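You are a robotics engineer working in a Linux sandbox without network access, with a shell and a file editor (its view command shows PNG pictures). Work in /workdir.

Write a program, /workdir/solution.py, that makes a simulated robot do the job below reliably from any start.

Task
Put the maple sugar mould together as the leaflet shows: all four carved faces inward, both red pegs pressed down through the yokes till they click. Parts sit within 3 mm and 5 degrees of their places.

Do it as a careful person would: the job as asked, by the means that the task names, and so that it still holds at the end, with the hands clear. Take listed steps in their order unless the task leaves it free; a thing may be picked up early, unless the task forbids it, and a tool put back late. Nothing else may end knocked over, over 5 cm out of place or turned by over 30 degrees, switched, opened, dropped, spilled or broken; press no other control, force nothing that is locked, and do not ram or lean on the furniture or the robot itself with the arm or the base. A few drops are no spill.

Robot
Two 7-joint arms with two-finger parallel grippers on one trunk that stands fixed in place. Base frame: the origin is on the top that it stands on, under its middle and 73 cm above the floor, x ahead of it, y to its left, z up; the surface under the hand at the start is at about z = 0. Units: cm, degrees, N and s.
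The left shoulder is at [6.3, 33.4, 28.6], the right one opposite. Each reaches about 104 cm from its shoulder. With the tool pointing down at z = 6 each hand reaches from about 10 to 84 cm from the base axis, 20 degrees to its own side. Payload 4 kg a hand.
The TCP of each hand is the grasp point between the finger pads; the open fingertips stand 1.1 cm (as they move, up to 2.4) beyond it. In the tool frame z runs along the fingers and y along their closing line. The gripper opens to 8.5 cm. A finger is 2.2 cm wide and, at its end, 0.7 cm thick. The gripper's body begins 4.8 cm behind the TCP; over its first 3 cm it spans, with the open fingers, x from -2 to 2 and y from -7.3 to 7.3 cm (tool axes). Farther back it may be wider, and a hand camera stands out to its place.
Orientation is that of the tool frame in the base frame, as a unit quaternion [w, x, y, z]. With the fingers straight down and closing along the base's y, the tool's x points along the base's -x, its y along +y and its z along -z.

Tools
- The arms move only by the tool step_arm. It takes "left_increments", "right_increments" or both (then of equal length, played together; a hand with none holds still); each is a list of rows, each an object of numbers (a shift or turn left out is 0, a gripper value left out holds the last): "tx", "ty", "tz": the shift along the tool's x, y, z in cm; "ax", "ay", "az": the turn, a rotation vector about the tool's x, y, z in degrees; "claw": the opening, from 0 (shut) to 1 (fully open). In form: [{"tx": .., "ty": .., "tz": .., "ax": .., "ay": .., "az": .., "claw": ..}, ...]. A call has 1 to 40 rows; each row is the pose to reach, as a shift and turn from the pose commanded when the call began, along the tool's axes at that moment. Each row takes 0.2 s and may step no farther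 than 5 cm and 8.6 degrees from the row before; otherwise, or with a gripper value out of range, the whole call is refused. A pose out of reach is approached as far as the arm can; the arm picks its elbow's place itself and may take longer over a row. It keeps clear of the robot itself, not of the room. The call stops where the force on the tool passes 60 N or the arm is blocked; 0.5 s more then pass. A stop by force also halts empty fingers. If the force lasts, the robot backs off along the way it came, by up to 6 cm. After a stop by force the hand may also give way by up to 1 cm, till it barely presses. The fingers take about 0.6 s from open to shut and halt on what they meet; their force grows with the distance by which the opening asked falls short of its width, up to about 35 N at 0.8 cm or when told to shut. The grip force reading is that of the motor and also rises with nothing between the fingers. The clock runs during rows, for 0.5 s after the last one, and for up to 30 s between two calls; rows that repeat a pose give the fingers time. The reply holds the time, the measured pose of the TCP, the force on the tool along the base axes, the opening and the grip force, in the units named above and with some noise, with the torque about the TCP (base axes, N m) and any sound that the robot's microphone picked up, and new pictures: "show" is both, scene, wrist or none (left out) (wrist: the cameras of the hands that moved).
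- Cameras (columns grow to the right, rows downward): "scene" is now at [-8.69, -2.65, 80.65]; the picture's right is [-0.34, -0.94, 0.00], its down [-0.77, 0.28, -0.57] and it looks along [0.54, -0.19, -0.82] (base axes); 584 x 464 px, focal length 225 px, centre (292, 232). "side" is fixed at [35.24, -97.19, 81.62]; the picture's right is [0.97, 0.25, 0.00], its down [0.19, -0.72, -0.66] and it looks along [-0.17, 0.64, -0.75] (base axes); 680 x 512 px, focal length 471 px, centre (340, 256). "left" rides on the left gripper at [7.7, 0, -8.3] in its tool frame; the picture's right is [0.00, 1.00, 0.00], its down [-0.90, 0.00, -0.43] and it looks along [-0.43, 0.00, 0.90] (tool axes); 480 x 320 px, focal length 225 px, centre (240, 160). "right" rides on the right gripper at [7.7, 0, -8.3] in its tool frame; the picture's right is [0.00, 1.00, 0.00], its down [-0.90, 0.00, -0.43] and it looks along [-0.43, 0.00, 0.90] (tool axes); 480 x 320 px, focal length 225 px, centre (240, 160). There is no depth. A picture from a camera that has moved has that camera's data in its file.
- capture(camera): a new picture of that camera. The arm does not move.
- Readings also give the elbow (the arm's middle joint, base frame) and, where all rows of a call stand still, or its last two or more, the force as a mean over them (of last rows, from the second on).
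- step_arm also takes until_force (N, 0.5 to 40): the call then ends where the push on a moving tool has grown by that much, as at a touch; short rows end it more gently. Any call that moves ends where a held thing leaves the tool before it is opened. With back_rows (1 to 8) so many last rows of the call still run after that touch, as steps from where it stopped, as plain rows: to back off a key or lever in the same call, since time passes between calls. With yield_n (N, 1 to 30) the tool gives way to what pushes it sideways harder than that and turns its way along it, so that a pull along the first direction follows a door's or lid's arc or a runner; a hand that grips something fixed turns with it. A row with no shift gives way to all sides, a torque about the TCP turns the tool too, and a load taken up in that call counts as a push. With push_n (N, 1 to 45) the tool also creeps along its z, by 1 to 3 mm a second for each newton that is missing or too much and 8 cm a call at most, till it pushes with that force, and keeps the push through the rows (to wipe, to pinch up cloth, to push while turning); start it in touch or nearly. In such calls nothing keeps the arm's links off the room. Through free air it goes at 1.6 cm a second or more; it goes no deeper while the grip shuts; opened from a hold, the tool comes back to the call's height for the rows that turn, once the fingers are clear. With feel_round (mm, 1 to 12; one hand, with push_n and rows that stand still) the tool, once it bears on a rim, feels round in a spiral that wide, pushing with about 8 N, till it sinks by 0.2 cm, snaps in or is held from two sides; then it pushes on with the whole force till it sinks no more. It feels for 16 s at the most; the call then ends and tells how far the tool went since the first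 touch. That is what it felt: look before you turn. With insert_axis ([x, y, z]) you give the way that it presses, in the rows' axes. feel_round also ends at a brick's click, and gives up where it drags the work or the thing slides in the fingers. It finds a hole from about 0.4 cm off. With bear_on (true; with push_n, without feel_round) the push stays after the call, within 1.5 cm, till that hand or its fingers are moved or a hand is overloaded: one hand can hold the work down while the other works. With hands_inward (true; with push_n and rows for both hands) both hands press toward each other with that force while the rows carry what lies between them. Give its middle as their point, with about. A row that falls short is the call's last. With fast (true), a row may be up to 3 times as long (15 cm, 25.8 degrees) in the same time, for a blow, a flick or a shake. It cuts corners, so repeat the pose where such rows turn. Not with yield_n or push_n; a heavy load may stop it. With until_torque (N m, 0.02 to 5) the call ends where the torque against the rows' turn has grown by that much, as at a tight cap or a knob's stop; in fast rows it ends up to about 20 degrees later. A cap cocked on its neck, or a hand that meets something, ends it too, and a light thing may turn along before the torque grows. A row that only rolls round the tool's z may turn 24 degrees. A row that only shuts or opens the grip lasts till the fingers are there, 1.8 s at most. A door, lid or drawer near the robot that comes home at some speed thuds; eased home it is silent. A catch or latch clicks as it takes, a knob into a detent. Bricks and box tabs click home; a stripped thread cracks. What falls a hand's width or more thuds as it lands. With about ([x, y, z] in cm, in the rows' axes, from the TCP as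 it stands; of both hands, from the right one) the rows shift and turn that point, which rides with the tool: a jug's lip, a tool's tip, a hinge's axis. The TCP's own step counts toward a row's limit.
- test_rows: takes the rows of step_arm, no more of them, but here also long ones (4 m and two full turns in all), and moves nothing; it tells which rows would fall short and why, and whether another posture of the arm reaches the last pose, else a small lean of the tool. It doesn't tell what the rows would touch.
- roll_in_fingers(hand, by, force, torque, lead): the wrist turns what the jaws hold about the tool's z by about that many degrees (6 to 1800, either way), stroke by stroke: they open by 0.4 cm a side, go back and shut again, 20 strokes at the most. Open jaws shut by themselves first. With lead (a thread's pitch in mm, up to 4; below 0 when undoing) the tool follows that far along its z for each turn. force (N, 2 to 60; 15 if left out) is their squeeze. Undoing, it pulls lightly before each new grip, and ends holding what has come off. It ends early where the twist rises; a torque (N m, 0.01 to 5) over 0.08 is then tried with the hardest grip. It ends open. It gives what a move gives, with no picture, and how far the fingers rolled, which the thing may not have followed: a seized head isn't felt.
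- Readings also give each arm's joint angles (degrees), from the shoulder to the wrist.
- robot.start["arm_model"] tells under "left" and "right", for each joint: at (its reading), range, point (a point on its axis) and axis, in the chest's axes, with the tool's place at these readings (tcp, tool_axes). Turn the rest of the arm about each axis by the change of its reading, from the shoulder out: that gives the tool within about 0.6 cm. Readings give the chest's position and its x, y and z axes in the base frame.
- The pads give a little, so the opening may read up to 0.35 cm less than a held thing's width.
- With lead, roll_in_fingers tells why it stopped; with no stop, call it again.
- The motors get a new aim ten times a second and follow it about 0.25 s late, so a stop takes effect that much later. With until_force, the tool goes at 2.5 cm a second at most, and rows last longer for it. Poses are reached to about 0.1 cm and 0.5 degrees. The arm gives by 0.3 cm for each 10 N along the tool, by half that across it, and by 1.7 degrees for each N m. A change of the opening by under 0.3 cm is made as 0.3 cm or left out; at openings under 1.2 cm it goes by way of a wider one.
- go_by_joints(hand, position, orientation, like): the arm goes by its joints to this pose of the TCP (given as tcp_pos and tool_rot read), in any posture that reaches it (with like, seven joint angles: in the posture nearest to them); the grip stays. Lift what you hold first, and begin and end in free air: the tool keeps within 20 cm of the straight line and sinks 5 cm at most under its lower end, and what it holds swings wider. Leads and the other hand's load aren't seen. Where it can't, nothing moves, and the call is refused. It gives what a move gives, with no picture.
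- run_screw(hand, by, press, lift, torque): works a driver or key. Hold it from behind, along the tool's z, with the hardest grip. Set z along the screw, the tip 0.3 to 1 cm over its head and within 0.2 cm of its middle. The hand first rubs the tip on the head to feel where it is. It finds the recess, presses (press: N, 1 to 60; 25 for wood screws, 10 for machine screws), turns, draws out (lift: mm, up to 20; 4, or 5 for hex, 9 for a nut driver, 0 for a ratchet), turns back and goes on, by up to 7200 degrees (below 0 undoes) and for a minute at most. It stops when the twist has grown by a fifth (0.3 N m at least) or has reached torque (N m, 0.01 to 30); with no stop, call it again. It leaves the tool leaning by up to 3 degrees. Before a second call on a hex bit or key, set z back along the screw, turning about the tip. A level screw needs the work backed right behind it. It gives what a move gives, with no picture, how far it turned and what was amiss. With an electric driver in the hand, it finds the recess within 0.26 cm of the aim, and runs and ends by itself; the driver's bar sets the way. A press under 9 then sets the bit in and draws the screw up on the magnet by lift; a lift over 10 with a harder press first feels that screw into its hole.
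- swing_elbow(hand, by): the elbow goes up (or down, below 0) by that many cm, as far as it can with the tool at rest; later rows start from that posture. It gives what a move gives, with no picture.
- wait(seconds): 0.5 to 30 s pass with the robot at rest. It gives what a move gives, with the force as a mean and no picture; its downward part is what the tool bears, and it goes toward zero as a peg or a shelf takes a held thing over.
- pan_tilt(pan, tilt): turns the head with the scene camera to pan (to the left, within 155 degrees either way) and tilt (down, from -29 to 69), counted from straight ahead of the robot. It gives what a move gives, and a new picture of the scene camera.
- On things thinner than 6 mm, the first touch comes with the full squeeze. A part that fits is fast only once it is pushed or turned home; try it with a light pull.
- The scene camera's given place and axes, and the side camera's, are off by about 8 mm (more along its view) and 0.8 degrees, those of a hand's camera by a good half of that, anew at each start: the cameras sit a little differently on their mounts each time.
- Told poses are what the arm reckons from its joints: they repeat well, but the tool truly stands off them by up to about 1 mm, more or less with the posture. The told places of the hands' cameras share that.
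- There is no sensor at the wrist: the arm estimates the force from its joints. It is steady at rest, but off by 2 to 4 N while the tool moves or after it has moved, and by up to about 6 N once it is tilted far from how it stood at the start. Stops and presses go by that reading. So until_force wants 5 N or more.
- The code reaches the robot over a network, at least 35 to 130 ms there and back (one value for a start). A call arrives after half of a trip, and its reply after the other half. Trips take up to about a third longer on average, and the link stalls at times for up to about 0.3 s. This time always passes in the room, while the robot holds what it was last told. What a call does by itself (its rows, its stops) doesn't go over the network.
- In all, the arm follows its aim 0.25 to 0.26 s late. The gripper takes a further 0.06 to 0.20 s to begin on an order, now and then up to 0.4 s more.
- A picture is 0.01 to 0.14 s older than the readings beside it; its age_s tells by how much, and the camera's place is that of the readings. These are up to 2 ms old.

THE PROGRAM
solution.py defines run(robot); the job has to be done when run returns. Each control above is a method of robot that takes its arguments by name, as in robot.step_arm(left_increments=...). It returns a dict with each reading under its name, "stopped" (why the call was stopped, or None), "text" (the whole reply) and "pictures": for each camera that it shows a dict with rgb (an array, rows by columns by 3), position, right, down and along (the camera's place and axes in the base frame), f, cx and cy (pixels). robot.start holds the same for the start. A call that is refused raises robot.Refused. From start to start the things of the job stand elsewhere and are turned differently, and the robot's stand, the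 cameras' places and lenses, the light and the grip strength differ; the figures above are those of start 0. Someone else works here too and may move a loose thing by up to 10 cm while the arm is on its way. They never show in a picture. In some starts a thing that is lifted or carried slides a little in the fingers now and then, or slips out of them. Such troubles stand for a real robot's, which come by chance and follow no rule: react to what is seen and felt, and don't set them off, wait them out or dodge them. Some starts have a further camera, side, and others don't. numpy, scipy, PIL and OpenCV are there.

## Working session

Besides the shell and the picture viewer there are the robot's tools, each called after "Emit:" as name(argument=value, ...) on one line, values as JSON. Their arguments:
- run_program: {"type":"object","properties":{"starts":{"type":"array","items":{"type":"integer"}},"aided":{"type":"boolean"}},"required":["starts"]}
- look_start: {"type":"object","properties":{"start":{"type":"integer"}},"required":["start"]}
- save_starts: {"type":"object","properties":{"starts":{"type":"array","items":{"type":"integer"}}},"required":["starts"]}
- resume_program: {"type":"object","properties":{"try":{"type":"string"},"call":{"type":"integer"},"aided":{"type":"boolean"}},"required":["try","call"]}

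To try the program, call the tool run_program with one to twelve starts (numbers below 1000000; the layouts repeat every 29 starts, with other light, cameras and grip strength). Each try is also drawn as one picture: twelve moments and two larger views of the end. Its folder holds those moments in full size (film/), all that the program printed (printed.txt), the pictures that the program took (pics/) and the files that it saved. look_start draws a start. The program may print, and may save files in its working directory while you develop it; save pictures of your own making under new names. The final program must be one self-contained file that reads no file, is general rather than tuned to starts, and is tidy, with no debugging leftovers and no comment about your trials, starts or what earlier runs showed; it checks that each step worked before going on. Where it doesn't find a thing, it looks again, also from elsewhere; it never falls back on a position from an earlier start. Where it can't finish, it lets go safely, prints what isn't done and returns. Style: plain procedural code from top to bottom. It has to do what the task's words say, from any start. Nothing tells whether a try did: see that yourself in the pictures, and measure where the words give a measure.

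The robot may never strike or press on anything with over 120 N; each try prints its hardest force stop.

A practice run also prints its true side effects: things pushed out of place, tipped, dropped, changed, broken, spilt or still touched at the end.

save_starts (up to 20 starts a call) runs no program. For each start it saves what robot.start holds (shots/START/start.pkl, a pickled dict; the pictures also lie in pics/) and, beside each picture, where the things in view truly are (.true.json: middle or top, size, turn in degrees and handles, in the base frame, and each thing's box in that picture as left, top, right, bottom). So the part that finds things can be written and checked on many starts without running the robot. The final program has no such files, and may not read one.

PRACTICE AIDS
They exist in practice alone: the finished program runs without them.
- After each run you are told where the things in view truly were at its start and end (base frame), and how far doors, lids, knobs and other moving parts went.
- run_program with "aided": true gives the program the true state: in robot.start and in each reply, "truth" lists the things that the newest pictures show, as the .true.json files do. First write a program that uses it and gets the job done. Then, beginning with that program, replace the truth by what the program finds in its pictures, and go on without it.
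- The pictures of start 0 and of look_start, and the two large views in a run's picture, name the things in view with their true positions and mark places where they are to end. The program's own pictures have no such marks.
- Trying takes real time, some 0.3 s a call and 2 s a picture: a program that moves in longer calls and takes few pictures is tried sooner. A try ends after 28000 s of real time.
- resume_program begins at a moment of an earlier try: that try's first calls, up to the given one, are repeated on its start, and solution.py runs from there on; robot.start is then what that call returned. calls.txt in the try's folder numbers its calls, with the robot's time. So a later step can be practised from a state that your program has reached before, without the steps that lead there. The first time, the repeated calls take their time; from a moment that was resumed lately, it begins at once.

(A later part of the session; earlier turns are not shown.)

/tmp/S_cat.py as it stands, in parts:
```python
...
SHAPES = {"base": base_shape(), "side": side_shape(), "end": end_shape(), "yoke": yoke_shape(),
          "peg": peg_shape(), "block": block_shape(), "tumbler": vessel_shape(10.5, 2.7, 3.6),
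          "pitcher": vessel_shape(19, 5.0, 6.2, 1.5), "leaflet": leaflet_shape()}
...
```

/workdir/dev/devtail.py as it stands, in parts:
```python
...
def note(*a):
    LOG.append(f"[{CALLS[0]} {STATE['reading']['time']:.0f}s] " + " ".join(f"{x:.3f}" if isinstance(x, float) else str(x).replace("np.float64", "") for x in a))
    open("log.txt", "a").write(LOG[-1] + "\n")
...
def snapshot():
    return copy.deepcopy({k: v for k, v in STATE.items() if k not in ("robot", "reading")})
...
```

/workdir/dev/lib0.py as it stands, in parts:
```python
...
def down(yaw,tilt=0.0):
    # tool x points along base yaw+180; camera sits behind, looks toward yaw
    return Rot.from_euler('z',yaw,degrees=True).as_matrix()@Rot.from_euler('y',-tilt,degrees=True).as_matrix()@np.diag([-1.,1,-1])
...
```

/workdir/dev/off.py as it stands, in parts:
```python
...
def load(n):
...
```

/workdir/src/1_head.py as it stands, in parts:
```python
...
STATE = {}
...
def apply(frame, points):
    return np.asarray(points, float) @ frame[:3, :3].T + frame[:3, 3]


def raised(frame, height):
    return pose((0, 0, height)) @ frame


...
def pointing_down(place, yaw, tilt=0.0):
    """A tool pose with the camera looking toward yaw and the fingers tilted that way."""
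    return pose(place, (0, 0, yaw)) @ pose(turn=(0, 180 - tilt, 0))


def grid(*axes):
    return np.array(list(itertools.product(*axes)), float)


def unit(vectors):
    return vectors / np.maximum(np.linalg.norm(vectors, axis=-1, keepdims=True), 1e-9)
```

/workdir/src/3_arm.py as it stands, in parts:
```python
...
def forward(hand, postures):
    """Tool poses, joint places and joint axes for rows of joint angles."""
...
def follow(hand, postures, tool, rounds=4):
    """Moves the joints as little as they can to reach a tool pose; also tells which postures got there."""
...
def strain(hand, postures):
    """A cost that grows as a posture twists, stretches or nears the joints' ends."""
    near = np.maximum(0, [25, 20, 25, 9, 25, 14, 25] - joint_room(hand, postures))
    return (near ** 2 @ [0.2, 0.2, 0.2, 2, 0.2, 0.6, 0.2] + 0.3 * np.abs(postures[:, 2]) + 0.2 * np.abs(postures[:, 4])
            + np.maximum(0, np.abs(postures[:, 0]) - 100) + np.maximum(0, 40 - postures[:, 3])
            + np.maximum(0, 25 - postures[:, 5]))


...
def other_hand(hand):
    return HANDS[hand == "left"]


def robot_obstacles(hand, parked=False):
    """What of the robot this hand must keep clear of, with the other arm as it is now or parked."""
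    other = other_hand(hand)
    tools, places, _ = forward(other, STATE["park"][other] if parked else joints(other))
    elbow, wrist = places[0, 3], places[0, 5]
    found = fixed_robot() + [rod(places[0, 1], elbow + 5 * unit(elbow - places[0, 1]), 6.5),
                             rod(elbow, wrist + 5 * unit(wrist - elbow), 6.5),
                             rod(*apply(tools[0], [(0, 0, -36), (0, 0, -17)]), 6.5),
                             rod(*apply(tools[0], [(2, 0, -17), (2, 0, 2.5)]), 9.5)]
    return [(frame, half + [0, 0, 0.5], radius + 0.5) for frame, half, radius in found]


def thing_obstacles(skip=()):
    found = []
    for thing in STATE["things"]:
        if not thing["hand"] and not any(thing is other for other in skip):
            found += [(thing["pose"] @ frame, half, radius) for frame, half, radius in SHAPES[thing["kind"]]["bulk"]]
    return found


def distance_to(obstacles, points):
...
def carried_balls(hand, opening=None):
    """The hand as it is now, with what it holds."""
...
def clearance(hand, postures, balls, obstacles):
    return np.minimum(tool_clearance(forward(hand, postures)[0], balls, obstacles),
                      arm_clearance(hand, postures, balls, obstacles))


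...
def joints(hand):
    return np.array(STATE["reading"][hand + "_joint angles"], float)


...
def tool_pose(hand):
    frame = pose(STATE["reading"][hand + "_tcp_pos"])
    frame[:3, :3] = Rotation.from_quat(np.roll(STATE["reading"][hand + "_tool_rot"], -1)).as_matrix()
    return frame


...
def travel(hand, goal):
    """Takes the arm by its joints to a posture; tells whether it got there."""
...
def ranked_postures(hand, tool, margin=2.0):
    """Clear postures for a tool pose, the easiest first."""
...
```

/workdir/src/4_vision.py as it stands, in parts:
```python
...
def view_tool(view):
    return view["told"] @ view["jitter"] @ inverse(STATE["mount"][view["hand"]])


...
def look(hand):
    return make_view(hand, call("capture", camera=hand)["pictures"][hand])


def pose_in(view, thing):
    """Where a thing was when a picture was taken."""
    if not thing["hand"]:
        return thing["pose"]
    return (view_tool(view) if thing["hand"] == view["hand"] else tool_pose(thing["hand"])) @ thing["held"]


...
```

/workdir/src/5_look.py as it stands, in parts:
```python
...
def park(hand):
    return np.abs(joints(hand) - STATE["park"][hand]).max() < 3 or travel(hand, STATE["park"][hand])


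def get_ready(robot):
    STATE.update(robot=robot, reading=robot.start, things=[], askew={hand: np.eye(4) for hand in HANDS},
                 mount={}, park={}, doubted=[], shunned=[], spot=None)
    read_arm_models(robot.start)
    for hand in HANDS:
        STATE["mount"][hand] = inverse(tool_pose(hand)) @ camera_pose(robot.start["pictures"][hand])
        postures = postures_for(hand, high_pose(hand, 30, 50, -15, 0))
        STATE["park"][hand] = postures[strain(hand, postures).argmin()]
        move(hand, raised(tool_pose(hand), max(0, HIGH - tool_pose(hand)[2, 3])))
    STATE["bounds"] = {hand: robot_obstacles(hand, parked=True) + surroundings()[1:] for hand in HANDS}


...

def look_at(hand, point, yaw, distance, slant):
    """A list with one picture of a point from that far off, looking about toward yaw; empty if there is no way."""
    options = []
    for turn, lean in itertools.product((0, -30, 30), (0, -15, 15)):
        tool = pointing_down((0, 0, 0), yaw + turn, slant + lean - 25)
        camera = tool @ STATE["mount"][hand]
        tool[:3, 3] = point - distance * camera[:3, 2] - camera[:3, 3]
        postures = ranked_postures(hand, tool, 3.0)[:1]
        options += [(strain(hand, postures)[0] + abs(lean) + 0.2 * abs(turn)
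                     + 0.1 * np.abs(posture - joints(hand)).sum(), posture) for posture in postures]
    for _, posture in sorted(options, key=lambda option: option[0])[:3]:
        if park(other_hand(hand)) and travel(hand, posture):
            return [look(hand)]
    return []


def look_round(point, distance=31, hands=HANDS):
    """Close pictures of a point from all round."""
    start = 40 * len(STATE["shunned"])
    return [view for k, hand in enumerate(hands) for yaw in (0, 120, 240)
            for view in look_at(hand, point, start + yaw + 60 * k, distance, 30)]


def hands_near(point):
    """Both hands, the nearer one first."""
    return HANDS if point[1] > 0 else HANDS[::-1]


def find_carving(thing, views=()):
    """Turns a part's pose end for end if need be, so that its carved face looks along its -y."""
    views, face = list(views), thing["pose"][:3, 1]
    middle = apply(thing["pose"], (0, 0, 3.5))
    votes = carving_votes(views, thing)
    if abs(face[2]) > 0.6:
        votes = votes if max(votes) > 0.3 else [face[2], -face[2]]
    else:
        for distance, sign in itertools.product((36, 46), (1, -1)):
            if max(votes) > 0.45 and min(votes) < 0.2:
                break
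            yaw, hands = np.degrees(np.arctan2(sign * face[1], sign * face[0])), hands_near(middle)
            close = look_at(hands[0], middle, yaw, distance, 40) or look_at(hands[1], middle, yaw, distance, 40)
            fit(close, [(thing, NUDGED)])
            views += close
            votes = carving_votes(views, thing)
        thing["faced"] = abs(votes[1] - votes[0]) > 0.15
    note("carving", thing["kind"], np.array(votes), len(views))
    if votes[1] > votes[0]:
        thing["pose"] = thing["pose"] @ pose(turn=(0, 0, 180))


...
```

```bash
cd /workdir && cat src/7_work.py; cat dev/devtail.py; cat dev/build.sh
```

```text
# ---------------------------------------------------------------- taking a part

FIRM, SLID = (0.06, 0.04, 0.06, 0.1, 0.2, 0.2), (1, 0.04, 1, 0.1, 10, 0.2)


def true_tool(view, wanted):
    """The pose to ask for so that the tool comes to the wanted one, going by what a fit made of this view."""
    return tool_pose(view["hand"]) @ inverse(view_tool(view)) @ wanted


def step_down_to(hand, target):
    """The arm ignores very small changes of its aim, so each aim is reached from a little above."""
    return move(hand, raised(target, 0.4), target, stride=1.5)


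def come_above(hand, posture):
    return park(other_hand(hand)) and travel(hand, posture)


def check_around(view):
    """Tells whether the loose things in a picture still stand where they did."""
    things = [thing for thing in loose_ones(*LOOSE, "tumbler") if np.linalg.norm(thing["pose"][:3, 3] - eye(view)[:3, 3]) < 42]
    before = [thing["pose"] for thing in things]
    fit([dict(view)], [(thing, NUDGED) for thing in things], (4, 3, 2))
    for thing, frame in zip(things, before):
        thing["pose"] = frame
    note("around", [(t["kind"], round(t["match"], 2), int(t["count"])) for t in things if t["count"] > 60])
    return is_as_known(things, 0.25)


def refit(view, thing):
    """Brings a loose part's pose up to date; tells whether it is still about where it was."""
    before = thing["pose"]
    fit([view], [(thing, NUDGED)], (6, 4, 3, 2, 1.5))
    note("refit", thing["kind"], twist(inverse(before) @ thing["pose"]), thing["match"], thing["count"])
    return thing["match"] > 0.35 and is_as_known([thing], 0.45 if thing["kind"] == "peg" else 0.6)


def is_held(thing):
    return width(thing["hand"]) > thing["width"] - 0.6


def pick(thing, grip):
    """Takes a part and lifts it clear of everything; tells whether it is in the hand."""
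    hand, (thing["pose"], posture, rise) = grip["hand"], grip["stops"][0]
    set_opening(hand, grip["width"] + 1.6)
    if not come_above(hand, posture):
        return False
    view = look(hand)
    if not (refit(view, thing) and check_around(view)):
        return False
    for height in (4, 0):
        target = true_tool(view, raised(thing["pose"] @ grip["tool"], height))
        if not move(hand, raised(target, 1.5), target, stride=0.6, until_force=10):
            return False
        view = look(hand)
        if not refit(view, thing) and (height or thing["match"] < 0.2):
            return False
    set_opening(hand, 0)
    off = twist(inverse(view_tool(view)) @ thing["pose"] @ grip["tool"])
    note("picked", off, width(hand))
    if abs(width(hand) - grip["width"]) > 0.45:
        set_opening(hand, grip["width"] + 1.6)
        return False
    held = pose(off[:3] * [1, 0, 1], off[3:] * [0, 1, 0]) @ inverse(grip["tool"])
    thing.update(hand=hand, gripped=held, held=held, width=grip["width"])
    start = tool_pose(hand)
    move(hand, raised(start, 3), stride=0.6) and move(hand, raised(start, rise), stride=1.5)
    return is_held(thing)


def fit_held(view, thing):
    """Finds how a part sits in the fingers, where it may have slid or turned."""
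    pads = pose((0, 0, fingertip(thing["width"]) - 0.7))

    def fit_from(x, z, angle, spread):
        thing["held"] = pads @ pose((x, 0, z), (0, angle, 0)) @ inverse(pads) @ thing["gripped"]
        fit([view], [(thing, spread)], (6, 4, 3, 2, 1.5))
        return thing["match"] * thing["count"] / (thing["count"] + 30), thing["match"], thing["held"]

    firm, fits = fit_from(0, 0, 0, FIRM), [fit_from(0, 0, 0, SLID)]
    if max(firm[1], fits[0][1]) < (0.6 if thing["kind"] == "peg" else 0.78):
        fits += [fit_from(*start, SLID) for start in grid((-0.4, 0, 0.4), (-0.4, 0, 0.4, 0.8, 1.2), range(-15, 16, 5))]
    slid = max(fits, key=lambda entry: entry[0])
    note("held", twist(firm[2] @ inverse(thing["gripped"])), firm[1], twist(slid[2] @ inverse(thing["gripped"])), slid[1], len(fits))
    if slid[0] > firm[0] + 0.05 or not np.less(gap(slid[2], firm[2]), (0.15, 1)).all() and slid[0] > firm[0]:
        thing["gripped"] = firm = slid[2]
        note("SLID")
    else:
        firm = firm[2]
    thing["held"] = firm


def let_go(thing, play, rise):
    """Opens the fingers a little and takes the hand straight up."""
    hand = thing["hand"]
    thing.update(pose=tool_pose(hand) @ thing["held"], hand=None)
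    set_opening(hand, thing["width"] + play)
    start = tool_pose(hand)
    return move(hand, raised(start, 2.5), stride=0.6) and move(hand, raised(start, rise), stride=1.5)


def put_down(thing, grip):
    """Sets a held part on the table; tells whether it stands there as meant."""
    hand, (frame, posture, rise) = thing["hand"], grip["stops"][-1]
    if not (come_above(hand, posture) and is_held(thing)):
        return False
    view = look(hand)
    fit_held(view, thing)
    if not check_around(view):
        return False
    target = frame @ inverse(thing["held"])
    if not (move(hand, raised(target, 1), stride=1, until_force=8) and is_held(thing)):
        return False
    move(hand, raised(target, -0.2), stride=0.1, until_force=6)
    note("put down", tool_pose(hand)[2, 3] - target[2, 3])
    if not is_held(thing) or tool_pose(hand)[2, 3] > target[2, 3] + 0.6:
        return False
    let_go(thing, 1.6, rise)
    thing["pose"] = frame
    return refit(look(hand), thing)


# ---------------------------------------------------------------- putting a part in its place

# How high above its place a part first has to fit between the others.
ENTRY = {"side": 0.8, "end": 5.8, "yoke": 1.0, "peg": 7.7}
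# Shifts of the aim, along the part's x and y, for one try after another.
TRIES = [(0, 0), (0, 0), (0.08, 0), (-0.08, 0), (0, 0.08), (0, -0.08), (0.1, 0.1), (-0.1, -0.1), (0.1, -0.1),
         (-0.1, 0.1), (0.17, 0), (-0.17, 0)]


def seat_for(kind, goal):
    """Where a part has to enter, going by how the parts that take it stand."""
    if kind == "side":
        return goal
    if kind == "peg":
        holes = [apply(yoke["pose"], (0, 0, 3)) for yoke in of_kind("yoke")]
        hole = min(holes, key=lambda hole: np.linalg.norm(hole - goal[:3, 3]))
        return pose((*(hole - goal[:3, 3])[:2], 0)) @ goal
    slots = []
    for side in of_kind("side"):
        along = apply(inverse(base_pose() @ side["place"]), goal[:3, 3])[0]
        slots.append(apply(inverse(goal) @ side["pose"], (along, 0, 6.6)))
    (x, y, _), (length, skew, _) = (slots[0] + slots[1]) / 2, slots[0] - slots[1]
    return goal @ pose((x, y, 0), (0, 0, np.degrees(np.arctan(skew / length))))


def look_at_work(thing):
    """A picture, with the mould and the held part fitted to it; None if either is no longer there."""
    if not is_held(thing):
        return None
    view = look(thing["hand"])
    fit_held(view, thing)
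    fit_mould([view])
    note("mould", [(round(t["match"], 2), int(t["count"])) for t in of_kind("base") + placed_parts()])
    others = [part for part in placed_parts() if part["kind"] != "peg"]
    return view if is_as_known(of_kind("base"), 0.5) and is_as_known(others, 0.25) else None


def put_in(thing, grip, place):
    """Lowers a held part into its place and lets go; tells whether it sits there."""
    hand, kind, (goal, posture, rise) = thing["hand"], thing["kind"], grip["stops"][-1]
    goal = inverse(base_pose()) @ goal
    entry = ENTRY[kind] - PEG_LET_GO * (kind == "peg")
    view = come_above(hand, posture) and look_at_work(thing)
    for number, shift in enumerate(TRIES):
        for height in (1.6, 0.9)[number > 0:] + (0.5,):
            if not view:
                return False
            wanted = seat_for(kind, base_pose() @ goal) @ pose((*shift, entry + height))
            note("miss", twist(inverse(view_tool(view) @ thing["held"]) @ wanted))
            target = true_tool(view, wanted @ inverse(thing["held"]))
            view = step_down_to(hand, target) and (look_at_work(thing) if height > 0.5 else view)
        start = tool_pose(hand)
        note("last", twist(inverse(start @ thing["held"]) @ target @ thing["held"]))
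        if view and move(hand, raised(start, -1.0), stride=0.1, until_force=7):
            move(hand, raised(start, -0.6 - entry), stride=0.25, until_force=8)
        view = look_at_work(thing)
        if not view:
            return False
        off = twist(inverse(base_pose() @ goal) @ view_tool(view) @ thing["held"])
        note("down", number, off, force(hand))
        if off[2] < 0.25 and np.abs(off[3:5]).max() < 3:
            break
        view = move(hand, raised(start, 1.2), stride=0.5) and look_at_work(thing)
    else:
        return False
    let_go(thing, 0.7, rise)
    thing["place"] = place
    view = look(hand)
    fit_mould([view])
    if kind == "peg":
        return True
    fit([view], [(thing, (0.3, 0.3, 0.3, 3, 3, 3))])
    note("placed", twist(inverse(base_pose() @ place) @ thing["pose"]), thing["match"], thing["count"])
    return thing["match"] > 0.5 and is_seated(kind, thing["pose"], place, 0.3)


def pressing_tools(top):
    """Tool poses that set the lowest edge of the shut fingertips on a point, the most upright first."""
    for tilt, yaw in itertools.product((0, 15, -15, 30, -30), range(0, 360, 30)):
        yield pointing_down(top, yaw, tilt) @ pose((-1.0 * np.sign(tilt), 0, -fingertip(0)))


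def press(peg):
    """Presses a peg down with the shut fingertips; tells whether it has clicked home."""
    options = []
    top = apply(base_pose() @ peg["place"], (0, 0, 9.5))
    for tool, hand in itertools.product(pressing_tools(top), HANDS):
        cost, posture = access(hand, tool, hand_balls(0), thing_obstacles([peg]), 7, 0.2)
        options += [(cost + lean_cost(tool) + 0.05 * np.abs(posture - joints(hand)).sum(), hand, tool, posture)
                    for _ in range(posture is not None)]
    if not options:
        return False
    _, hand, tool, posture = min(options, key=lambda option: option[0])
    STATE["trying"] = [(hand, tool)]
    tool = inverse(base_pose()) @ tool
    set_opening(hand, 0)
    if not come_above(hand, posture):
        return False
    view = look(hand)
    fit_mould([view])
    if not is_as_known(of_kind("base"), 0.5):
        return False
    home = true_tool(view, base_pose() @ tool)
    step_down_to(hand, raised(home, 1.6))
    for preload in (0, 0.4):
        move(hand, raised(home, -0.3), stride=0.1, until_force=6)
        note("touch", tool_pose(hand)[2, 3] - home[2, 3], force(hand))
        if preload:
            move(hand, raised(tool_pose(hand), -preload), stride=0.1)
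        move(hand, raised(tool_pose(hand), -2.4), stride=0.1, until_force=38)
        peg["clicked"] = "snap" in STATE["reading"]["text"] or "click" in STATE["reading"]["text"]
        note("pressed", tool_pose(hand)[2, 3] - home[2, 3], force(hand), peg["clicked"], list(STATE["reading"])[-6:])
        move(hand, raised(home, 1.2), stride=0.5)
        if peg["clicked"]:
            break
    move(hand, raised(home, 7))
    return peg["clicked"]


# ---------------------------------------------------------------- the job

MOST_STEPS, MOST_FAILURES = 70, 14


def next_step():
    """Does the next thing that the mould needs; tells whether that went as meant."""
    for peg in placed_parts():
        if peg["kind"] == "peg" and not peg["clicked"] and not held_parts():
            return press(peg)
    kind = next(kind for kind in PLACES if free_places(kind))
    for part in loose_ones(kind):
        if not part["faced"]:
            find_carving(part)
    plan = plan_move(kind)
    if not plan:
        note("NO PLAN", kind)
        return False
    part, grip, place = plan
    note("plan", kind, grip["hand"], grip["cost"], twist(grip["tool"]), "stage" if place is None else "mould", twist(grip["stops"][-1][0]))
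    STATE["trying"] = [(grip["hand"], stop[0] @ grip["tool"]) for stop in grip["stops"]]
    if not (part["hand"] or pick(part, grip)):
        return False
    return put_down(part, grip) if place is None else put_in(part, grip, place)


def back_off():
    """After a failure: notes where it was and what fell, and takes the hands up from among the things."""
    STATE["shunned"] += STATE["trying"]
    hands = [hand for hand, _ in STATE["trying"][:1]]
    STATE["spot"] = np.r_[tool_pose(hands[0])[:2, 3], 0] if hands else base_pose()[:3, 3]
    forget([part for part in held_parts() if not is_held(part)])
    for hand in hands:
        move(hand, raised(tool_pose(hand), max(0, 21 - tool_pose(hand)[2, 3])), stride=1.5)


def is_done():
    return not any(map(free_places, PLACES)) and all(peg["clicked"] for peg in of_kind("peg"))


def run(robot):
    get_ready(robot)
    sure, failures = False, 0
    for _ in range(MOST_STEPS):
        STATE["trying"] = []
        if not sure:
            sure = find_everything()
        elif is_done():
            refind_mould(look_round(base_pose()[:3, 3], 34))
            if is_done():
                break
            STATE["spot"], sure = base_pose()[:3, 3], False
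        elif not next_step():
            note("FAILED")
            back_off()
            sure, failures = False, failures + 1
            if failures > STOP_AFTER:
                break
    for hand in HANDS:
        park(hand)
    print("Done." if is_done() else "Not done.", failures)


# ---- dev only
import pickle, time, copy
np.set_printoptions(precision=3, suppress=True, linewidth=200)
LOG, CALLS = [], [0]
def note(*a):
    LOG.append(f"[{CALLS[0]} {STATE['reading']['time']:.0f}s] " + " ".join(f"{x:.3f}" if isinstance(x, float) else str(x).replace("np.float64", "") for x in a))
    open("log.txt", "a").write(LOG[-1] + "\n")
_call, _look, _run = call, look, run
def snapshot():
    return copy.deepcopy({k: v for k, v in STATE.items() if k not in ("robot", "reading")})
def call(control, **k):
    pickle.dump(snapshot(), STATES); STATES.flush()
    try:
        r = _call(control, **k)
    except STATE["robot"].Refused as e:
        CALLS[0] += 1; note("REFUSED", control, str(e)[:150]); raise
    CALLS[0] += 1
    if control == "capture":
        pickle.dump((CALLS[0], k["camera"], r["pictures"][k["camera"]], {a: b for a, b in STATE["reading"].items() if a not in ("pictures", "truth")}, snapshot()), PICS); PICS.flush()
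    else:
        if r["stopped"]: note("STOP", control, r["stopped"][:120])
        for line in r["text"].split("\n"):
            if "sound" in line or "heard" in line: note("SOUND", line[:120])
    return r
def run(robot):
    global PICS, STATES
    PICS, STATES = open("pics.pkl", "wb"), open("states.pkl", "wb")
    t0 = time.process_time()
    _run(robot)
    note("cpu", time.process_time() - t0)
STOP_AFTER = 3
#!/bin/bash
cd /workdir; cat src/*.py dev/devtail.py "$@" > solution.py; python3 -c "import solution"
```

```bash
cd /workdir && cat dev/off.py dev/see.py dev/strip.py; ls runs runs/008_start27; for s in 27 2; do echo == $s; grep -v -E "\] (around|mould|miss|refit|last|found|seated\?|carving|picked|touch|pressed|placed|held)" runs/008_start$s/log.txt | cut -c1-170; done
```

```text
import pickle,numpy as np,sys,glob,json,cv2,time,types
np.set_printoptions(precision=3,suppress=True,linewidth=170)
S=types.ModuleType('S')
import os
src=''.join(open(f).read() for f in sorted(glob.glob('/workdir/src/*.py')))
open('/tmp/S_cat.py','w').write(src);cv2.setNumThreads(1)
S.note=lambda *a:print(*a) if os.environ.get("V") else None
exec(compile(src,'/tmp/S_cat.py','exec'),S.__dict__)
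KIND={'mould base':'base','mould side':'side','mould end':'end','notched yoke':'yoke','locking peg':'peg','peg block':'block','plastic tumbler':'tumbler','water pitcher':'pitcher','leaflet':'leaflet'}
def truth(n):
    out={}
    for f in glob.glob(f'/workdir/shots/{n%29}/pics/*.true.json'):
        for t in json.load(open(f))['things']:
            if t['name'] in KIND: out[(t['name'],tuple(t['centre']))]=t
    return [thing_of(t) for t in out.values()]
def thing_of(t):
    k=KIND[t['name']]
    return dict(kind=k,hand=None,held=None,pose=S.pose((*t['centre'][:2],t['foot_top_z'][0]),(0,0,t['yaw']+(90 if k=='yoke' else 0)))@S.pose((2.45*(k=='pitcher'),0,0)))
def load(n):
    V,st=pickle.load(open(glob.glob(f'/workdir/runs/00[5-9]_start{n}/survey.pkl')[0],'rb'))
    S.STATE.clear();S.STATE.update(things=[],wall=58.,askew={h:np.eye(4) for h in S.HANDS},mount={})
    S.read_arm_models(st)
    for h in S.HANDS:
        t=np.mean([S.twist(S.inverse(v['tool'])@S.camera_pose(v['pic'])) for v in V if v['hand']==h],0); S.STATE['mount'][h]=S.pose(t[:3],t[3:])
    views=[]
    for v in V:
        S.STATE['reading']={**{h+'_joint angles':v['joints'][h] for h in S.HANDS},**{h+'_width':v['width'] for h in S.HANDS}}
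        views.append(S.make_view(v['hand'],v['pic']))
    return views
def draw(view,things,sc=2,cover=True):
    im=np.clip(view['image'],0,255).astype(np.uint8)[:,:,::-1].copy()
    if cover: im[view['cover']<900]=im[view['cover']<900]*.6+np.array([100,0,0])
    im=cv2.resize(im,None,fx=sc,fy=sc,interpolation=cv2.INTER_CUBIC)
    for t in things:
        p,w,tr=S.clear_edges(view,t)
        if len(p)==0: continue
        u=S.project(view,S.apply(S.pose_in(view,t),p))[0]
        for a,b in zip(u,tr):
            x,y=((a+.5)*sc-.5).round().astype(int); 
            if sc>3: cv2.circle(im,(int(x),int(y)),1,(0,255,0) if b>.5 else (255,255,0),-1)
            else: im[y,x]=(0,255,0) if b>.5 else (255,255,0)
    return im[::-1,::-1]
def sheet(ims,cols,out):
    ims=list(ims)
    while len(ims)%cols: ims.append(ims[0]*0)
    cv2.imwrite(out,np.vstack([np.hstack(ims[i:i+cols]) for i in range(0,len(ims),cols)]))
def show(t): 
    p=t['pose'];return f"{t['kind']}({p[0,3]:.2f},{p[1,3]:.2f},{np.degrees(np.arctan2(p[1,0],p[0,0])):.1f}) m{t.get('match',0):.2f} n{t.get('count',0):.0f}"
# see.py run_dir call... [-s scale] [-c cols] [-n no overlay] : pictures of a try with the program's belief after the picture
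import sys,pickle,numpy as np,cv2
sys.path.insert(0,'/workdir/dev')
from off import *
def stream(f):
    out=[]
    with open(f,'rb') as h:
        while True:
            try: out.append(pickle.load(h))
            except Exception: return out
def restore(state,reading):
    S.STATE.clear();S.STATE.update(state);S.STATE['reading']=reading
if __name__=='__main__':
    a=sys.argv[1:]; sc=1.3; cols=2; over=True
    if '-s' in a: i=a.index('-s'); sc=float(a[i+1]); del a[i:i+2]
    if '-c' in a: i=a.index('-c'); cols=int(a[i+1]); del a[i:i+2]
    if '-n' in a: a.remove('-n'); over=False
    P=stream(a[0]+'/pics.pkl'); ST=stream(a[0]+'/states.pkl')
    if len(a)==1: print([(p[0],p[1][0]) for p in P]); sys.exit()
    ims=[]
    for c in map(int,a[1:]):
        n,hand,pic,reading,state=min(P,key=lambda p:abs(p[0]-c))
        after=ST[n] if n<len(ST) else state
        restore(after,reading)
        v=S.make_view(hand,pic)
        im=draw(v,[t for t in S.STATE['things'] if t['kind'] not in('leaflet',)] if over else [],sc=sc,cover=False).copy()
        cv2.putText(im,f'{n} {hand}',(4,16),0,.55,(0,255,255),1); ims.append(im)
    sheet(ims,min(cols,len(ims)),'/tmp/a.png')
# strip.py run [from to]: central strips of all pictures with a held part (and the picture before the grip)
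import sys; sys.path.insert(0,'/workdir/dev')
from see import *
P=stream(sys.argv[1]+'/pics.pkl'); lo,hi=(map(int,sys.argv[2:4]) if len(sys.argv)>2 else (0,9999))
held=[any(t['hand']==p[1] for t in p[4]['things']) for p in P]
ims=[];run=0
for i,p in enumerate(P):
    run=run+1 if held[i] else 0
    if lo<=p[0]<=hi and ((held[i] and run<=4) or (i+1<len(P) and held[i+1] and not held[i])):
        im=p[2]['rgb'][::-1,::-1,::-1][20:300,208:272].copy(); im=cv2.resize(im,None,fx=1,fy=1.5,interpolation=cv2.INTER_CUBIC)
        cv2.putText(im,str(p[0]),(2,12),0,.45,(0,255,255) if held[i] else (0,255,0),1); ims.append(im)
sheet(ims,min(23,len(ims)),'/tmp/a.png')
runs:
003_start0
004_start13
005_start1
005_start16
005_start17
005_start2
005_start25
005_start9
006_start27
006_start4
006_start5
006_start8
007_start11
007_start24
007_start4
007_start7
008_start11
008_start2
008_start24
008_start27
008_start6
008_start7

runs/008_start27:
calls.txt
film
film.png
log.txt
pics
pics.pkl
printed.txt
solution.py
states.pkl
== 27
[72 200s] down 0 [ 0.036  0.008  0.097  0.637 -0.139  0.086] [-0.5  1.7  4.1]
[96 237s] SLID
[96 237s] down 0 [ 0.114 -0.002  0.457  0.304 -2.127  0.018] [4.4 3.  9.7]
[103 246s] STOP step_arm stopped in row 3 (left hand): the force on the tool changed by as much as was asked; the commanded pose now lies on the 
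[104 246s] SLID
[104 246s] down 1 [-0.143 -0.043  0.489  0.001  2.602 -0.263] [ 0.2 -0.1 -1.3]
[110 253s] STOP step_arm stopped in row 10 (left hand): the force on the tool changed by as much as was asked; the commanded pose now lies on the
[111 253s] down 2 [ 0.094  0.065  0.754  0.372  0.235 -0.317] [-0.4  1.4  1. ]
[117 259s] STOP step_arm stopped in row 9 (left hand): the force on the tool changed by as much as was asked; the commanded pose now lies on the 
[118 259s] down 3 [-0.091  0.083  0.896  0.285  0.188  0.186] [0.5 1.2 0.2]
[124 265s] STOP step_arm stopped in row 11 (left hand): the force on the tool changed by as much as was asked; the commanded pose now lies on the
[125 265s] down 4 [ 0.081  0.08   0.791 -0.27  -0.019 -0.016] [0.7 1.2 0.7]
[131 272s] STOP step_arm stopped in row 11 (left hand): the force on the tool changed by as much as was asked; the commanded pose now lies on the
[132 272s] down 5 [ 0.094 -0.049  0.703 -0.135 -0.301 -0.202] [ 0.   2.  -0.9]
[138 279s] STOP step_arm stopped in row 11 (left hand): the force on the tool changed by as much as was asked; the commanded pose now lies on the
[139 279s] down 6 [ 0.102 -0.011  0.684 -0.115 -0.052 -0.172] [ 0.3  1.1 -1.2]
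[145 285s] STOP step_arm stopped in row 11 (left hand): the force on the tool changed by as much as was asked; the commanded pose now lies on the
[146 285s] down 7 [-0.103 -0.012  0.79   0.253  0.102 -0.21 ] [-1.4  1.8  1. ]
[154 292s] down 8 [ 0.085  0.014  0.082 -0.11  -0.076 -0.178] [1.1 1.7 2.2]
[172 340s] SLID
[172 340s] DOUBT base 0.381 106.000
[172 340s] FAILED
[214 476s] plan end right 33.234 [   1.428    0.012    7.254 -171.26    -0.015   55.399] stage [26.  0.  0.  0.  0. 60.]
[218 505s] SLID
[220 514s] put down -0.210
[245 565s] SLID
[245 565s] down 0 [ 0.212 -0.033  0.112 -0.137 -0.777 -0.397] [1.9 0.8 1.6]
[263 603s] SLID
[265 606s] SLID
[271 615s] SLID
[271 615s] down 0 [ 0.364 -0.142  5.596  0.036 -7.472 -0.133] [-2.4  0.1  0.9]
[273 618s] SLID
[279 626s] SLID
[279 626s] down 1 [-0.062 -0.072  6.063  0.027 -3.381  0.015] [-0.8  1.7 -0.6]
[281 630s] SLID
[287 638s] SLID
[287 638s] down 2 [-0.158 -0.061  5.874  0.073  0.716  0.05 ] [-0.9  0.2  0.2]
[289 641s] SLID
[295 649s] SLID
[295 649s] down 3 [-0.249 -0.043  5.869  0.072 -0.272 -0.002] [-1.7  0.8 -0.5]
[297 652s] SLID
[303 660s] SLID
[303 660s] down 4 [-0.154  0.02   5.706  0.102 -1.106  0.419] [-0.1 -1.1 -0.4]
[305 663s] SLID
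[307 665s] SLID
[311 672s] SLID
[311 672s] down 5 [-0.066 -0.16   5.869  0.243 -2.564 -0.199] [ 0.  -1.7  0.3]
[313 675s] SLID
[319 684s] SLID
[319 684s] down 6 [ 0.063  0.093  5.477  0.175 -2.341  0.392] [-0.2  1.3  0.8]
[321 687s] SLID
[327 696s] SLID
[327 696s] down 7 [-0.129 -0.219  5.339 -0.1   -1.801 -0.176] [-0.8 -0.6  0.8]
[329 699s] SLID
[335 708s] SLID
[335 708s] down 8 [ 0.014 -0.123  6.121  0.103 -3.257 -0.144] [-2.3 -2.  -0.4]
[337 711s] SLID
[343 720s] SLID
[343 720s] down 9 [-0.268  0.013  5.527 -0.298  0.19  -0.187] [-0.3 -0.2 -0.8]
[345 723s] SLID
[347 725s] SLID
[350 732s] STOP step_arm stopped in row 8 (right hand): the force on the tool changed by as much as was asked; the commanded pose now lies on the
[351 732s] SLID
[351 732s] DOUBT side 0.203 328.800
[351 732s] FAILED
[393 865s] plan end right 3.966 [ -0.16    0.016   7.686 179.471   0.179  -6.947] stage [26.  0.  0.  0.  0. 60.]
[398 888s] SLID
[400 898s] STOP step_arm stopped in row 13 (right hand): the force on the tool changed by as much as was asked; the commanded pose now lies on th
[400 898s] put down 0.099
[410 923s] DOUBT end 0.581 162.200
[410 923s] FAILED
[470 1103s] SLID
[472 1106s] SLID
[474 1107s] SLID
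[478 1117s] down 0 [-0.052 -0.043 -0.02  -0.127  0.086 -0.307] [0.  1.6 1.2]
[498 1152s] SLID
[506 1159s] down 0 [-0.17  -0.052  0.152  0.092  0.385 -0.323] [1.  1.9 1.4]
[526 1203s] SLID
[530 1212s] STOP step_arm stopped in row 10 (right hand): the force on the tool changed by as much as was asked; the commanded pose now lies on th
[531 1212s] SLID
[531 1212s] down 0 [ 0.929  0.016  1.049 -0.077 -0.153 -0.335] [-1.3  0.3  0. ]
[538 1221s] STOP step_arm stopped in row 3 (right hand): the force on the tool changed by as much as was asked; the commanded pose now lies on the
[539 1221s] SLID
[539 1221s] down 1 [-0.489 -0.046  0.31  -0.064 -0.07  -0.819] [-1.  -1.2  0.3]
[541 1223s] SLID
[543 1224s] SLID
[545 1228s] STOP step_arm stopped in row 11 (right hand): the force on the tool changed by as much as was asked; the commanded pose now lies on th
[546 1228s] SLID
[546 1228s] down 2 [-0.204 -0.029  0.944  0.38  -0.005 -0.493] [-2.2 -1.8  1.3]
[548 1231s] SLID
[553 1238s] STOP step_arm stopped in row 3 (right hand): the force on the tool changed by as much as was asked; the commanded pose now lies on the
[554 1238s] SLID
[554 1238s] DOUBT end 0.237 64.200
[554 1238s] FAILED
[556 1249s] cpu 159.990
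== 2
[80 216s] down 0 [-0.013 -0.037  0.049 -0.147  0.159  0.07 ] [ 0.9 -0.1  3. ]
[97 246s] SLID
[103 254s] STOP step_arm stopped in row 10 (right hand): the force on the tool changed by as much as was asked; the commanded pose now lies on th
[104 254s] down 0 [-0.035 -0.008  0.656  0.276 -0.2    0.349] [0.6 2.1 0.9]
[110 260s] STOP step_arm stopped in row 10 (right hand): the force on the tool changed by as much as was asked; the commanded pose now lies on th
[111 260s] down 1 [-0.037 -0.022  0.596  0.036 -0.449 -0.077] [-2.   2.2  3.1]
[117 267s] STOP step_arm stopped in row 10 (right hand): the force on the tool changed by as much as was asked; the commanded pose now lies on th
[118 267s] down 2 [-0.035 -0.042  0.641  0.084 -0.345  0.016] [0.3 4.2 0.3]
[126 274s] down 3 [-0.103 -0.008  0.042  0.058  0.241 -0.025] [0.6 3.7 4.7]
[144 317s] SLID
[146 319s] SLID
[148 321s] SLID
[150 326s] STOP step_arm stopped in row 10 (left hand): the force on the tool changed by as much as was asked; the commanded pose now lies on the
[151 326s] SLID
[151 326s] down 0 [-2.036 -0.051  6.254 -0.021 19.215 -0.313] [-0.2 -1.   3.9]
[155 330s] SLID
[157 335s] STOP step_arm stopped in row 11 (left hand): the force on the tool changed by as much as was asked; the commanded pose now lies on the
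[158 335s] SLID
[158 335s] down 1 [ 0.263 -0.074  5.5   -0.092 -3.358 -0.467] [-0.6  0.9  2.6]
[160 337s] SLID
[162 339s] SLID
[164 344s] STOP step_arm stopped in row 11 (left hand): the force on the tool changed by as much as was asked; the commanded pose now lies on the
[165 344s] down 2 [ 0.019  0.025  5.581 -0.145  0.043 -0.049] [-0.8  0.5  3. ]
[167 346s] SLID
[169 348s] SLID
[171 352s] STOP step_arm stopped in row 10 (left hand): the force on the tool changed by as much as was asked; the commanded pose now lies on the
[172 352s] SLID
[172 352s] down 3 [ 0.106  0.001  5.564 -0.125 -2.547 -0.362] [0.4 1.4 3.4]
[174 354s] SLID
[176 356s] SLID
[180 365s] SLID
[180 365s] DOUBT side 0.176 280.500
[180 365s] FAILED
[247 571s] SLID
[249 573s] SLID
[251 575s] SLID
[254 582s] STOP step_arm stopped in row 4 (left hand): the force on the tool changed by as much as was asked; the commanded pose now lies on the 
[255 582s] SLID
[255 582s] down 0 [  1.948  -0.019   5.34    0.047 -18.102   0.366] [-0.8  1.   2.7]
[259 586s] SLID
[262 593s] STOP step_arm stopped in row 4 (left hand): the force on the tool changed by as much as was asked; the commanded pose now lies on the 
[263 593s] SLID
[263 593s] down 1 [  1.861  -0.051   5.314  -0.083 -17.806   0.317] [-1.3  0.8  1. ]
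[267 598s] SLID
[270 605s] STOP step_arm stopped in row 5 (left hand): the force on the tool changed by as much as was asked; the commanded pose now lies on the 
[271 605s] SLID
[271 605s] down 2 [  1.956  -0.063   5.341  -0.129 -18.274   0.285] [-1.   0.3  2. ]
[273 607s] SLID
[275 611s] SLID
[278 616s] STOP step_arm stopped in row 3 (left hand): the force on the tool changed by as much as was asked; the commanded pose now lies on the 
[279 616s] SLID
[279 616s] down 3 [-1.935  0.052  6.149  0.142 17.564 -0.03 ] [-1.7  0.7  1.6]
[281 619s] SLID
[283 622s] SLID
[285 627s] STOP step_arm stopped in row 10 (left hand): the force on the tool changed by as much as was asked; the commanded pose now lies on the
[286 627s] SLID
[286 627s] down 4 [ 0.119  0.061  5.614  0.021 -1.35  -0.126] [-0.8  0.1  1.2]
[288 629s] SLID
[290 631s] SLID
[294 641s] SLID
[294 641s] down 5 [-1.506 -0.086  0.36  -0.016 14.215 -0.022] [-0.5  0.   4.7]
[296 645s] SLID
[298 648s] SLID
[301 655s] STOP step_arm stopped in row 3 (left hand): the force on the tool changed by as much as was asked; the commanded pose now lies on the 
[302 655s] SLID
[302 655s] down 6 [-0.358  0.015  5.576 -0.67   4.642  0.252] [-2.1  1.4  0.2]
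[306 660s] SLID
[310 670s] SLID
[310 670s] down 7 [-1.97  -0.109  0.457 -0.182 17.379  0.147] [-0.7 -2.1  2.3]
[312 675s] SLID
[314 678s] SLID
[317 684s] STOP step_arm stopped in row 3 (left hand): the force on the tool changed by as much as was asked; the commanded pose now lies on the 
[318 684s] SLID
[318 684s] down 8 [  2.089  -0.126   5.381  -0.015 -17.877   0.064] [-2.  -2.   0.7]
[322 689s] SLID
[325 695s] STOP step_arm stopped in row 3 (left hand): the force on the tool changed by as much as was asked; the commanded pose now lies on the 
[326 695s] down 9 [-0.135  0.115  5.23   0.074 -0.23   0.006] [0.1 0.4 3.1]
[328 697s] SLID
[330 699s] SLID
[332 703s] STOP step_arm stopped in row 10 (left hand): the force on the tool changed by as much as was asked; the commanded pose now lies on the
[333 703s] SLID
[333 703s] down 10 [ 0.046 -0.06   5.761  0.169  1.978 -0.011] [-0.3 -0.3  1.5]
[335 705s] SLID
[337 708s] SLID
[340 715s] STOP step_arm stopped in row 3 (left hand): the force on the tool changed by as much as was asked; the commanded pose now lies on the 
[341 715s] SLID
[341 715s] down 11 [ 0.418 -0.038  5.433  0.083 -5.223 -0.199] [-0.2 -0.3  0.4]
[343 716s] FAILED
[385 830s] REFUSED go_by_joints it found no way there; nothing moved
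[398 897s] SLID
[400 900s] SLID
[402 901s] SLID
[406 912s] down 0 [-0.016  0.006 -0.083  0.081 -0.055  0.052] [-1.6 -0.2  3.8]
[410 916s] plan end right 59.240 [  0.      1.311   4.572 110.402 110.402 -29.582] stage [  32.  -48.    0.   -0.   -0. -120.]
[425 956s] put down 0.055
[441 990s] SLID
[445 994s] SLID
[449 1003s] SLID
[449 1003s] down 0 [-0.417  0.036  0.542  0.122  0.506  0.013] [-0.2  0.7  1.6]
[451 1007s] SLID
[453 1010s] SLID
[455 1014s] STOP step_arm stopped in row 10 (right hand): the force on the tool changed by as much as was asked; the commanded pose now lies on th
[456 1014s] down 1 [-0.083  0.004  5.657 -0.005  0.275 -0.069] [-0.1  2.1  2.7]
[460 1018s] SLID
[464 1027s] SLID
[464 1027s] down 2 [-0.156  0.011  0.164  0.262  0.187  0.226] [-1.3  2.6  1.2]
[491 1084s] down 0 [ 0.037 -0.03  -0.006  0.357  0.026 -0.138] [-0.8 -0.6  2.9]
[509 1119s] SLID
[515 1126s] STOP step_arm stopped in row 11 (left hand): the force on the tool changed by as much as was asked; the commanded pose now lies on the
[516 1126s] down 0 [ 0.089  0.049  0.838 -0.036  0.666 -0.24 ] [-1.3 -0.2  0.6]
[524 1134s] down 1 [-0.004  0.052 -0.07   0.205  0.158 -0.319] [-2.2  1.4  1.2]
[548 1182s] STOP step_arm stopped in row 11 (left hand): the force on the tool changed by as much as was asked; the commanded pose now lies on the
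[549 1182s] down 0 [ 0.079 -0.071  6.956 -0.015  0.067  0.309] [-0.9  0.   3.6]
[555 1189s] STOP step_arm stopped in row 11 (left hand): the force on the tool changed by as much as was asked; the commanded pose now lies on the
[556 1189s] down 1 [ 0.1   -0.005  6.934  0.274 -0.325  0.528] [-0.3  0.   0.5]
[562 1196s] STOP step_arm stopped in row 11 (left hand): the force on the tool changed by as much as was asked; the commanded pose now lies on the
[563 1196s] down 2 [ 0.113 -0.049  6.987 -0.041  0.078 -0.191] [0.  0.3 2. ]
[571 1209s] down 3 [ 0.011 -0.042  0.114 -0.033  0.072 -0.059] [-1.5  0.   5.3]
[581 1226s] STOP step_arm stopped in row 14 (left hand): the force on the tool changed by as much as was asked; the commanded pose now lies on the
[582 1232s] STOP step_arm stopped in row 24 (left hand): the force on the tool changed by as much as was asked; the commanded pose now lies on the
[582 1232s] SOUND heard: snap
[606 1300s] down 0 [-0.01  -0.029  0.031 -0.131 -0.044 -0.037] [-0.2  1.5  4.2]
[616 1316s] STOP step_arm stopped in row 13 (right hand): the force on the tool changed by as much as was asked; the commanded pose now lies on th
[617 1321s] SOUND heard: snap
[633 1391s] cpu 179.665
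```

```bash
cd /workdir && python3 -c "
import json;d=json.load(open('shots/0/pics/000_left.true.json'));print(d.keys())
for t in d['things'][:4]: print(t)"; cat runs/008_start27/printed.txt | head -50
```

```text
dict_keys(['time_s', 'things'])
{'name': 'mould base', 'centre': [14.7, -8.2, 1.1], 'size': [22.0, 11.0, 2.2], 'yaw': 91.0, 'tilt': 0, 'foot_top_z': [0.0, 2.2]}
{'name': 'mould side', 'centre': [28.0, 20.1, 3.3], 'size': [20.0, 1.5, 6.6], 'yaw': -97.0, 'tilt': 0, 'foot_top_z': [0.0, 6.6]}
{'name': 'mould end', 'centre': [17.8, -39.2, 3.9], 'size': [6.2, 1.4, 7.8], 'yaw': -125.0, 'tilt': 0, 'foot_top_z': [0.0, 7.8]}
{'name': 'notched yoke', 'centre': [40.9, -65.6, 1.5], 'size': [2.0, 11.2, 3.0], 'yaw': -73.0, 'tilt': 0, 'foot_top_z': [0.0, 3.0]}
Not done. 4
```

```bash
cd /workdir && cp -r src /tmp/src_ctx3 && python3 - <<'EOF'
import re
def sub(f, a, b, n=1):
    s=open(f).read(); assert s.count(a)>=1,(f,a); s=s.replace(a,b) if n==0 else s.replace(a,b,n); open(f,'w').write(s)
sub('src/3_arm.py','''def robot_obstacles(hand, parked=False):
    """What of the robot this hand must keep clear of, with the other arm as it is now or parked."""
    other = other_hand(hand)
    tools, places, _ = forward(other, STATE["park"][other] if parked else joints(other))''',
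'''def robot_obstacles(hand, posture=None):
    """What of the robot this hand must keep clear of, with the other arm as it is now or in a given posture."""
    other = other_hand(hand)
    tools, places, _ = forward(other, joints(other) if posture is None else posture)''')
sub('src/5_look.py','robot_obstacles(hand, parked=True)','robot_obstacles(hand, STATE["park"][other_hand(hand)])')
sub('src/4_vision.py','''    return (view_tool(view) if thing["hand"] == view["hand"] else tool_pose(thing["hand"])) @ thing["held"]''',
'''    own = view if thing["hand"] == view["hand"] else view.get("partner")
    return (view_tool(own) if own else tool_pose(thing["hand"])) @ thing["held"]''')
s=open('src/5_look.py').read()
a=s.index('def look_at('); b=s.index('def look_round(')
s=s[:a]+'''def viewpoints(hand, point, yaw, distance, slant):
    """Costs and postures for a picture of a point from that far off, looking about toward yaw."""
    options = []
    for turn, lean in itertools.product((0, -30, 30), (0, -15, 15)):
        tool = pointing_down((0, 0, 0), yaw + turn, slant + lean - 25)
        camera = tool @ STATE["mount"][hand]
        tool[:3, 3] = point - distance * camera[:3, 2] - camera[:3, 3]
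        postures = ranked_postures(hand, tool, 3.0)[:1]
        options += [(strain(hand, postures)[0] + abs(lean) + 0.3 * abs(turn)
                     + 0.1 * np.abs(posture - joints(hand)).sum(), posture) for posture in postures]
    return options


def take_cheapest(hand, options):
    return any(travel(hand, posture) for _, posture in sorted(options, key=lambda option: option[0])[:4])


def look_at(hand, point, yaw, distance, slant):
    """A list with one picture of a point; empty if there is no way."""
    if park(other_hand(hand)) and take_cheapest(hand, viewpoints(hand, point, yaw, distance, slant)):
        return [look(hand)]
    return []


def watch(thing, drop):
    """Brings the free hand to where its camera sees the face of a held part all the way down."""
    worker, hand = thing["hand"], other_hand(thing["hand"])
    tool = tool_pose(worker)
    obstacles = robot_obstacles(hand, follow(worker, joints(worker), raised(tool, -drop), 8)[0][0])
    point = apply(tool @ thing["held"], (0, 0, SHAPES[thing["kind"]]["size"][2] / 2)) - [0, 0, 0.6 * drop]
    options = []
    for turn, distance in itertools.product((0, 180), (29, 36, 44)):
        for cost, posture in viewpoints(hand, point, heading(tool[:3, 1]) + turn, distance, 60):
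            camera = (forward(hand, posture)[0][0] @ STATE["mount"][hand])[:3, 3]
            sight = np.linspace(camera, point + 13 * unit(camera - point), 12)
            if clearance(hand, [posture], carried_balls(hand), obstacles)[0] > 2 \\
                    and distance_to(obstacles + thing_obstacles(), sight).min() > 0:
                options.append((cost + 2 * distance, posture))
    note("watch", len(options), min([option[0] for option in options] + [999]))
    return take_cheapest(hand, options)


'''+s[b:]
s=s.replace('''yaw, hands = np.degrees(np.arctan2(sign * face[1], sign * face[0])), hands_near(middle)''','''yaw, hands = heading(sign * face), hands_near(middle)''')
open('src/5_look.py','w').write(s)
sub('src/1_head.py','''def grid(*axes):''','''def heading(way):
    return np.degrees(np.arctan2(way[1], way[0]))


def grid(*axes):''')
sub('dev/devtail.py','not in ("pictures", "truth")}, snapshot())','not in ("pictures", "truth")} | {"truth": r.get("truth")}, snapshot())')
EOF
sed -n 1,12p runs/008_start2/calls.txt | cut -c1-200; grep -n "" runs/008_start2/calls.txt | sed -n 138,148p | cut -c1-160
```

```text
1 1.0 s step_arm
2 2.4 s step_arm
3 6.6 s go_by_joints
4 9.4 s go_by_joints
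5 9.5 s capture
6 12.2 s go_by_joints
7 12.3 s capture
8 15.0 s go_by_joints
9 15.1 s capture
10 21.2 s go_by_joints
11 21.2 s capture
12 26.0 s go_by_joints
138:138 306.5 s step_arm
139:139 306.6 s capture
140:140 308.0 s step_arm
141:141 309.8 s step_arm
142:142 311.7 s step_arm
143:143 316.8 s go_by_joints
144:144 316.9 s capture
145:145 318.9 s step_arm
146:146 318.9 s capture
147:147 320.8 s step_arm
148:148 320.8 s capture
```

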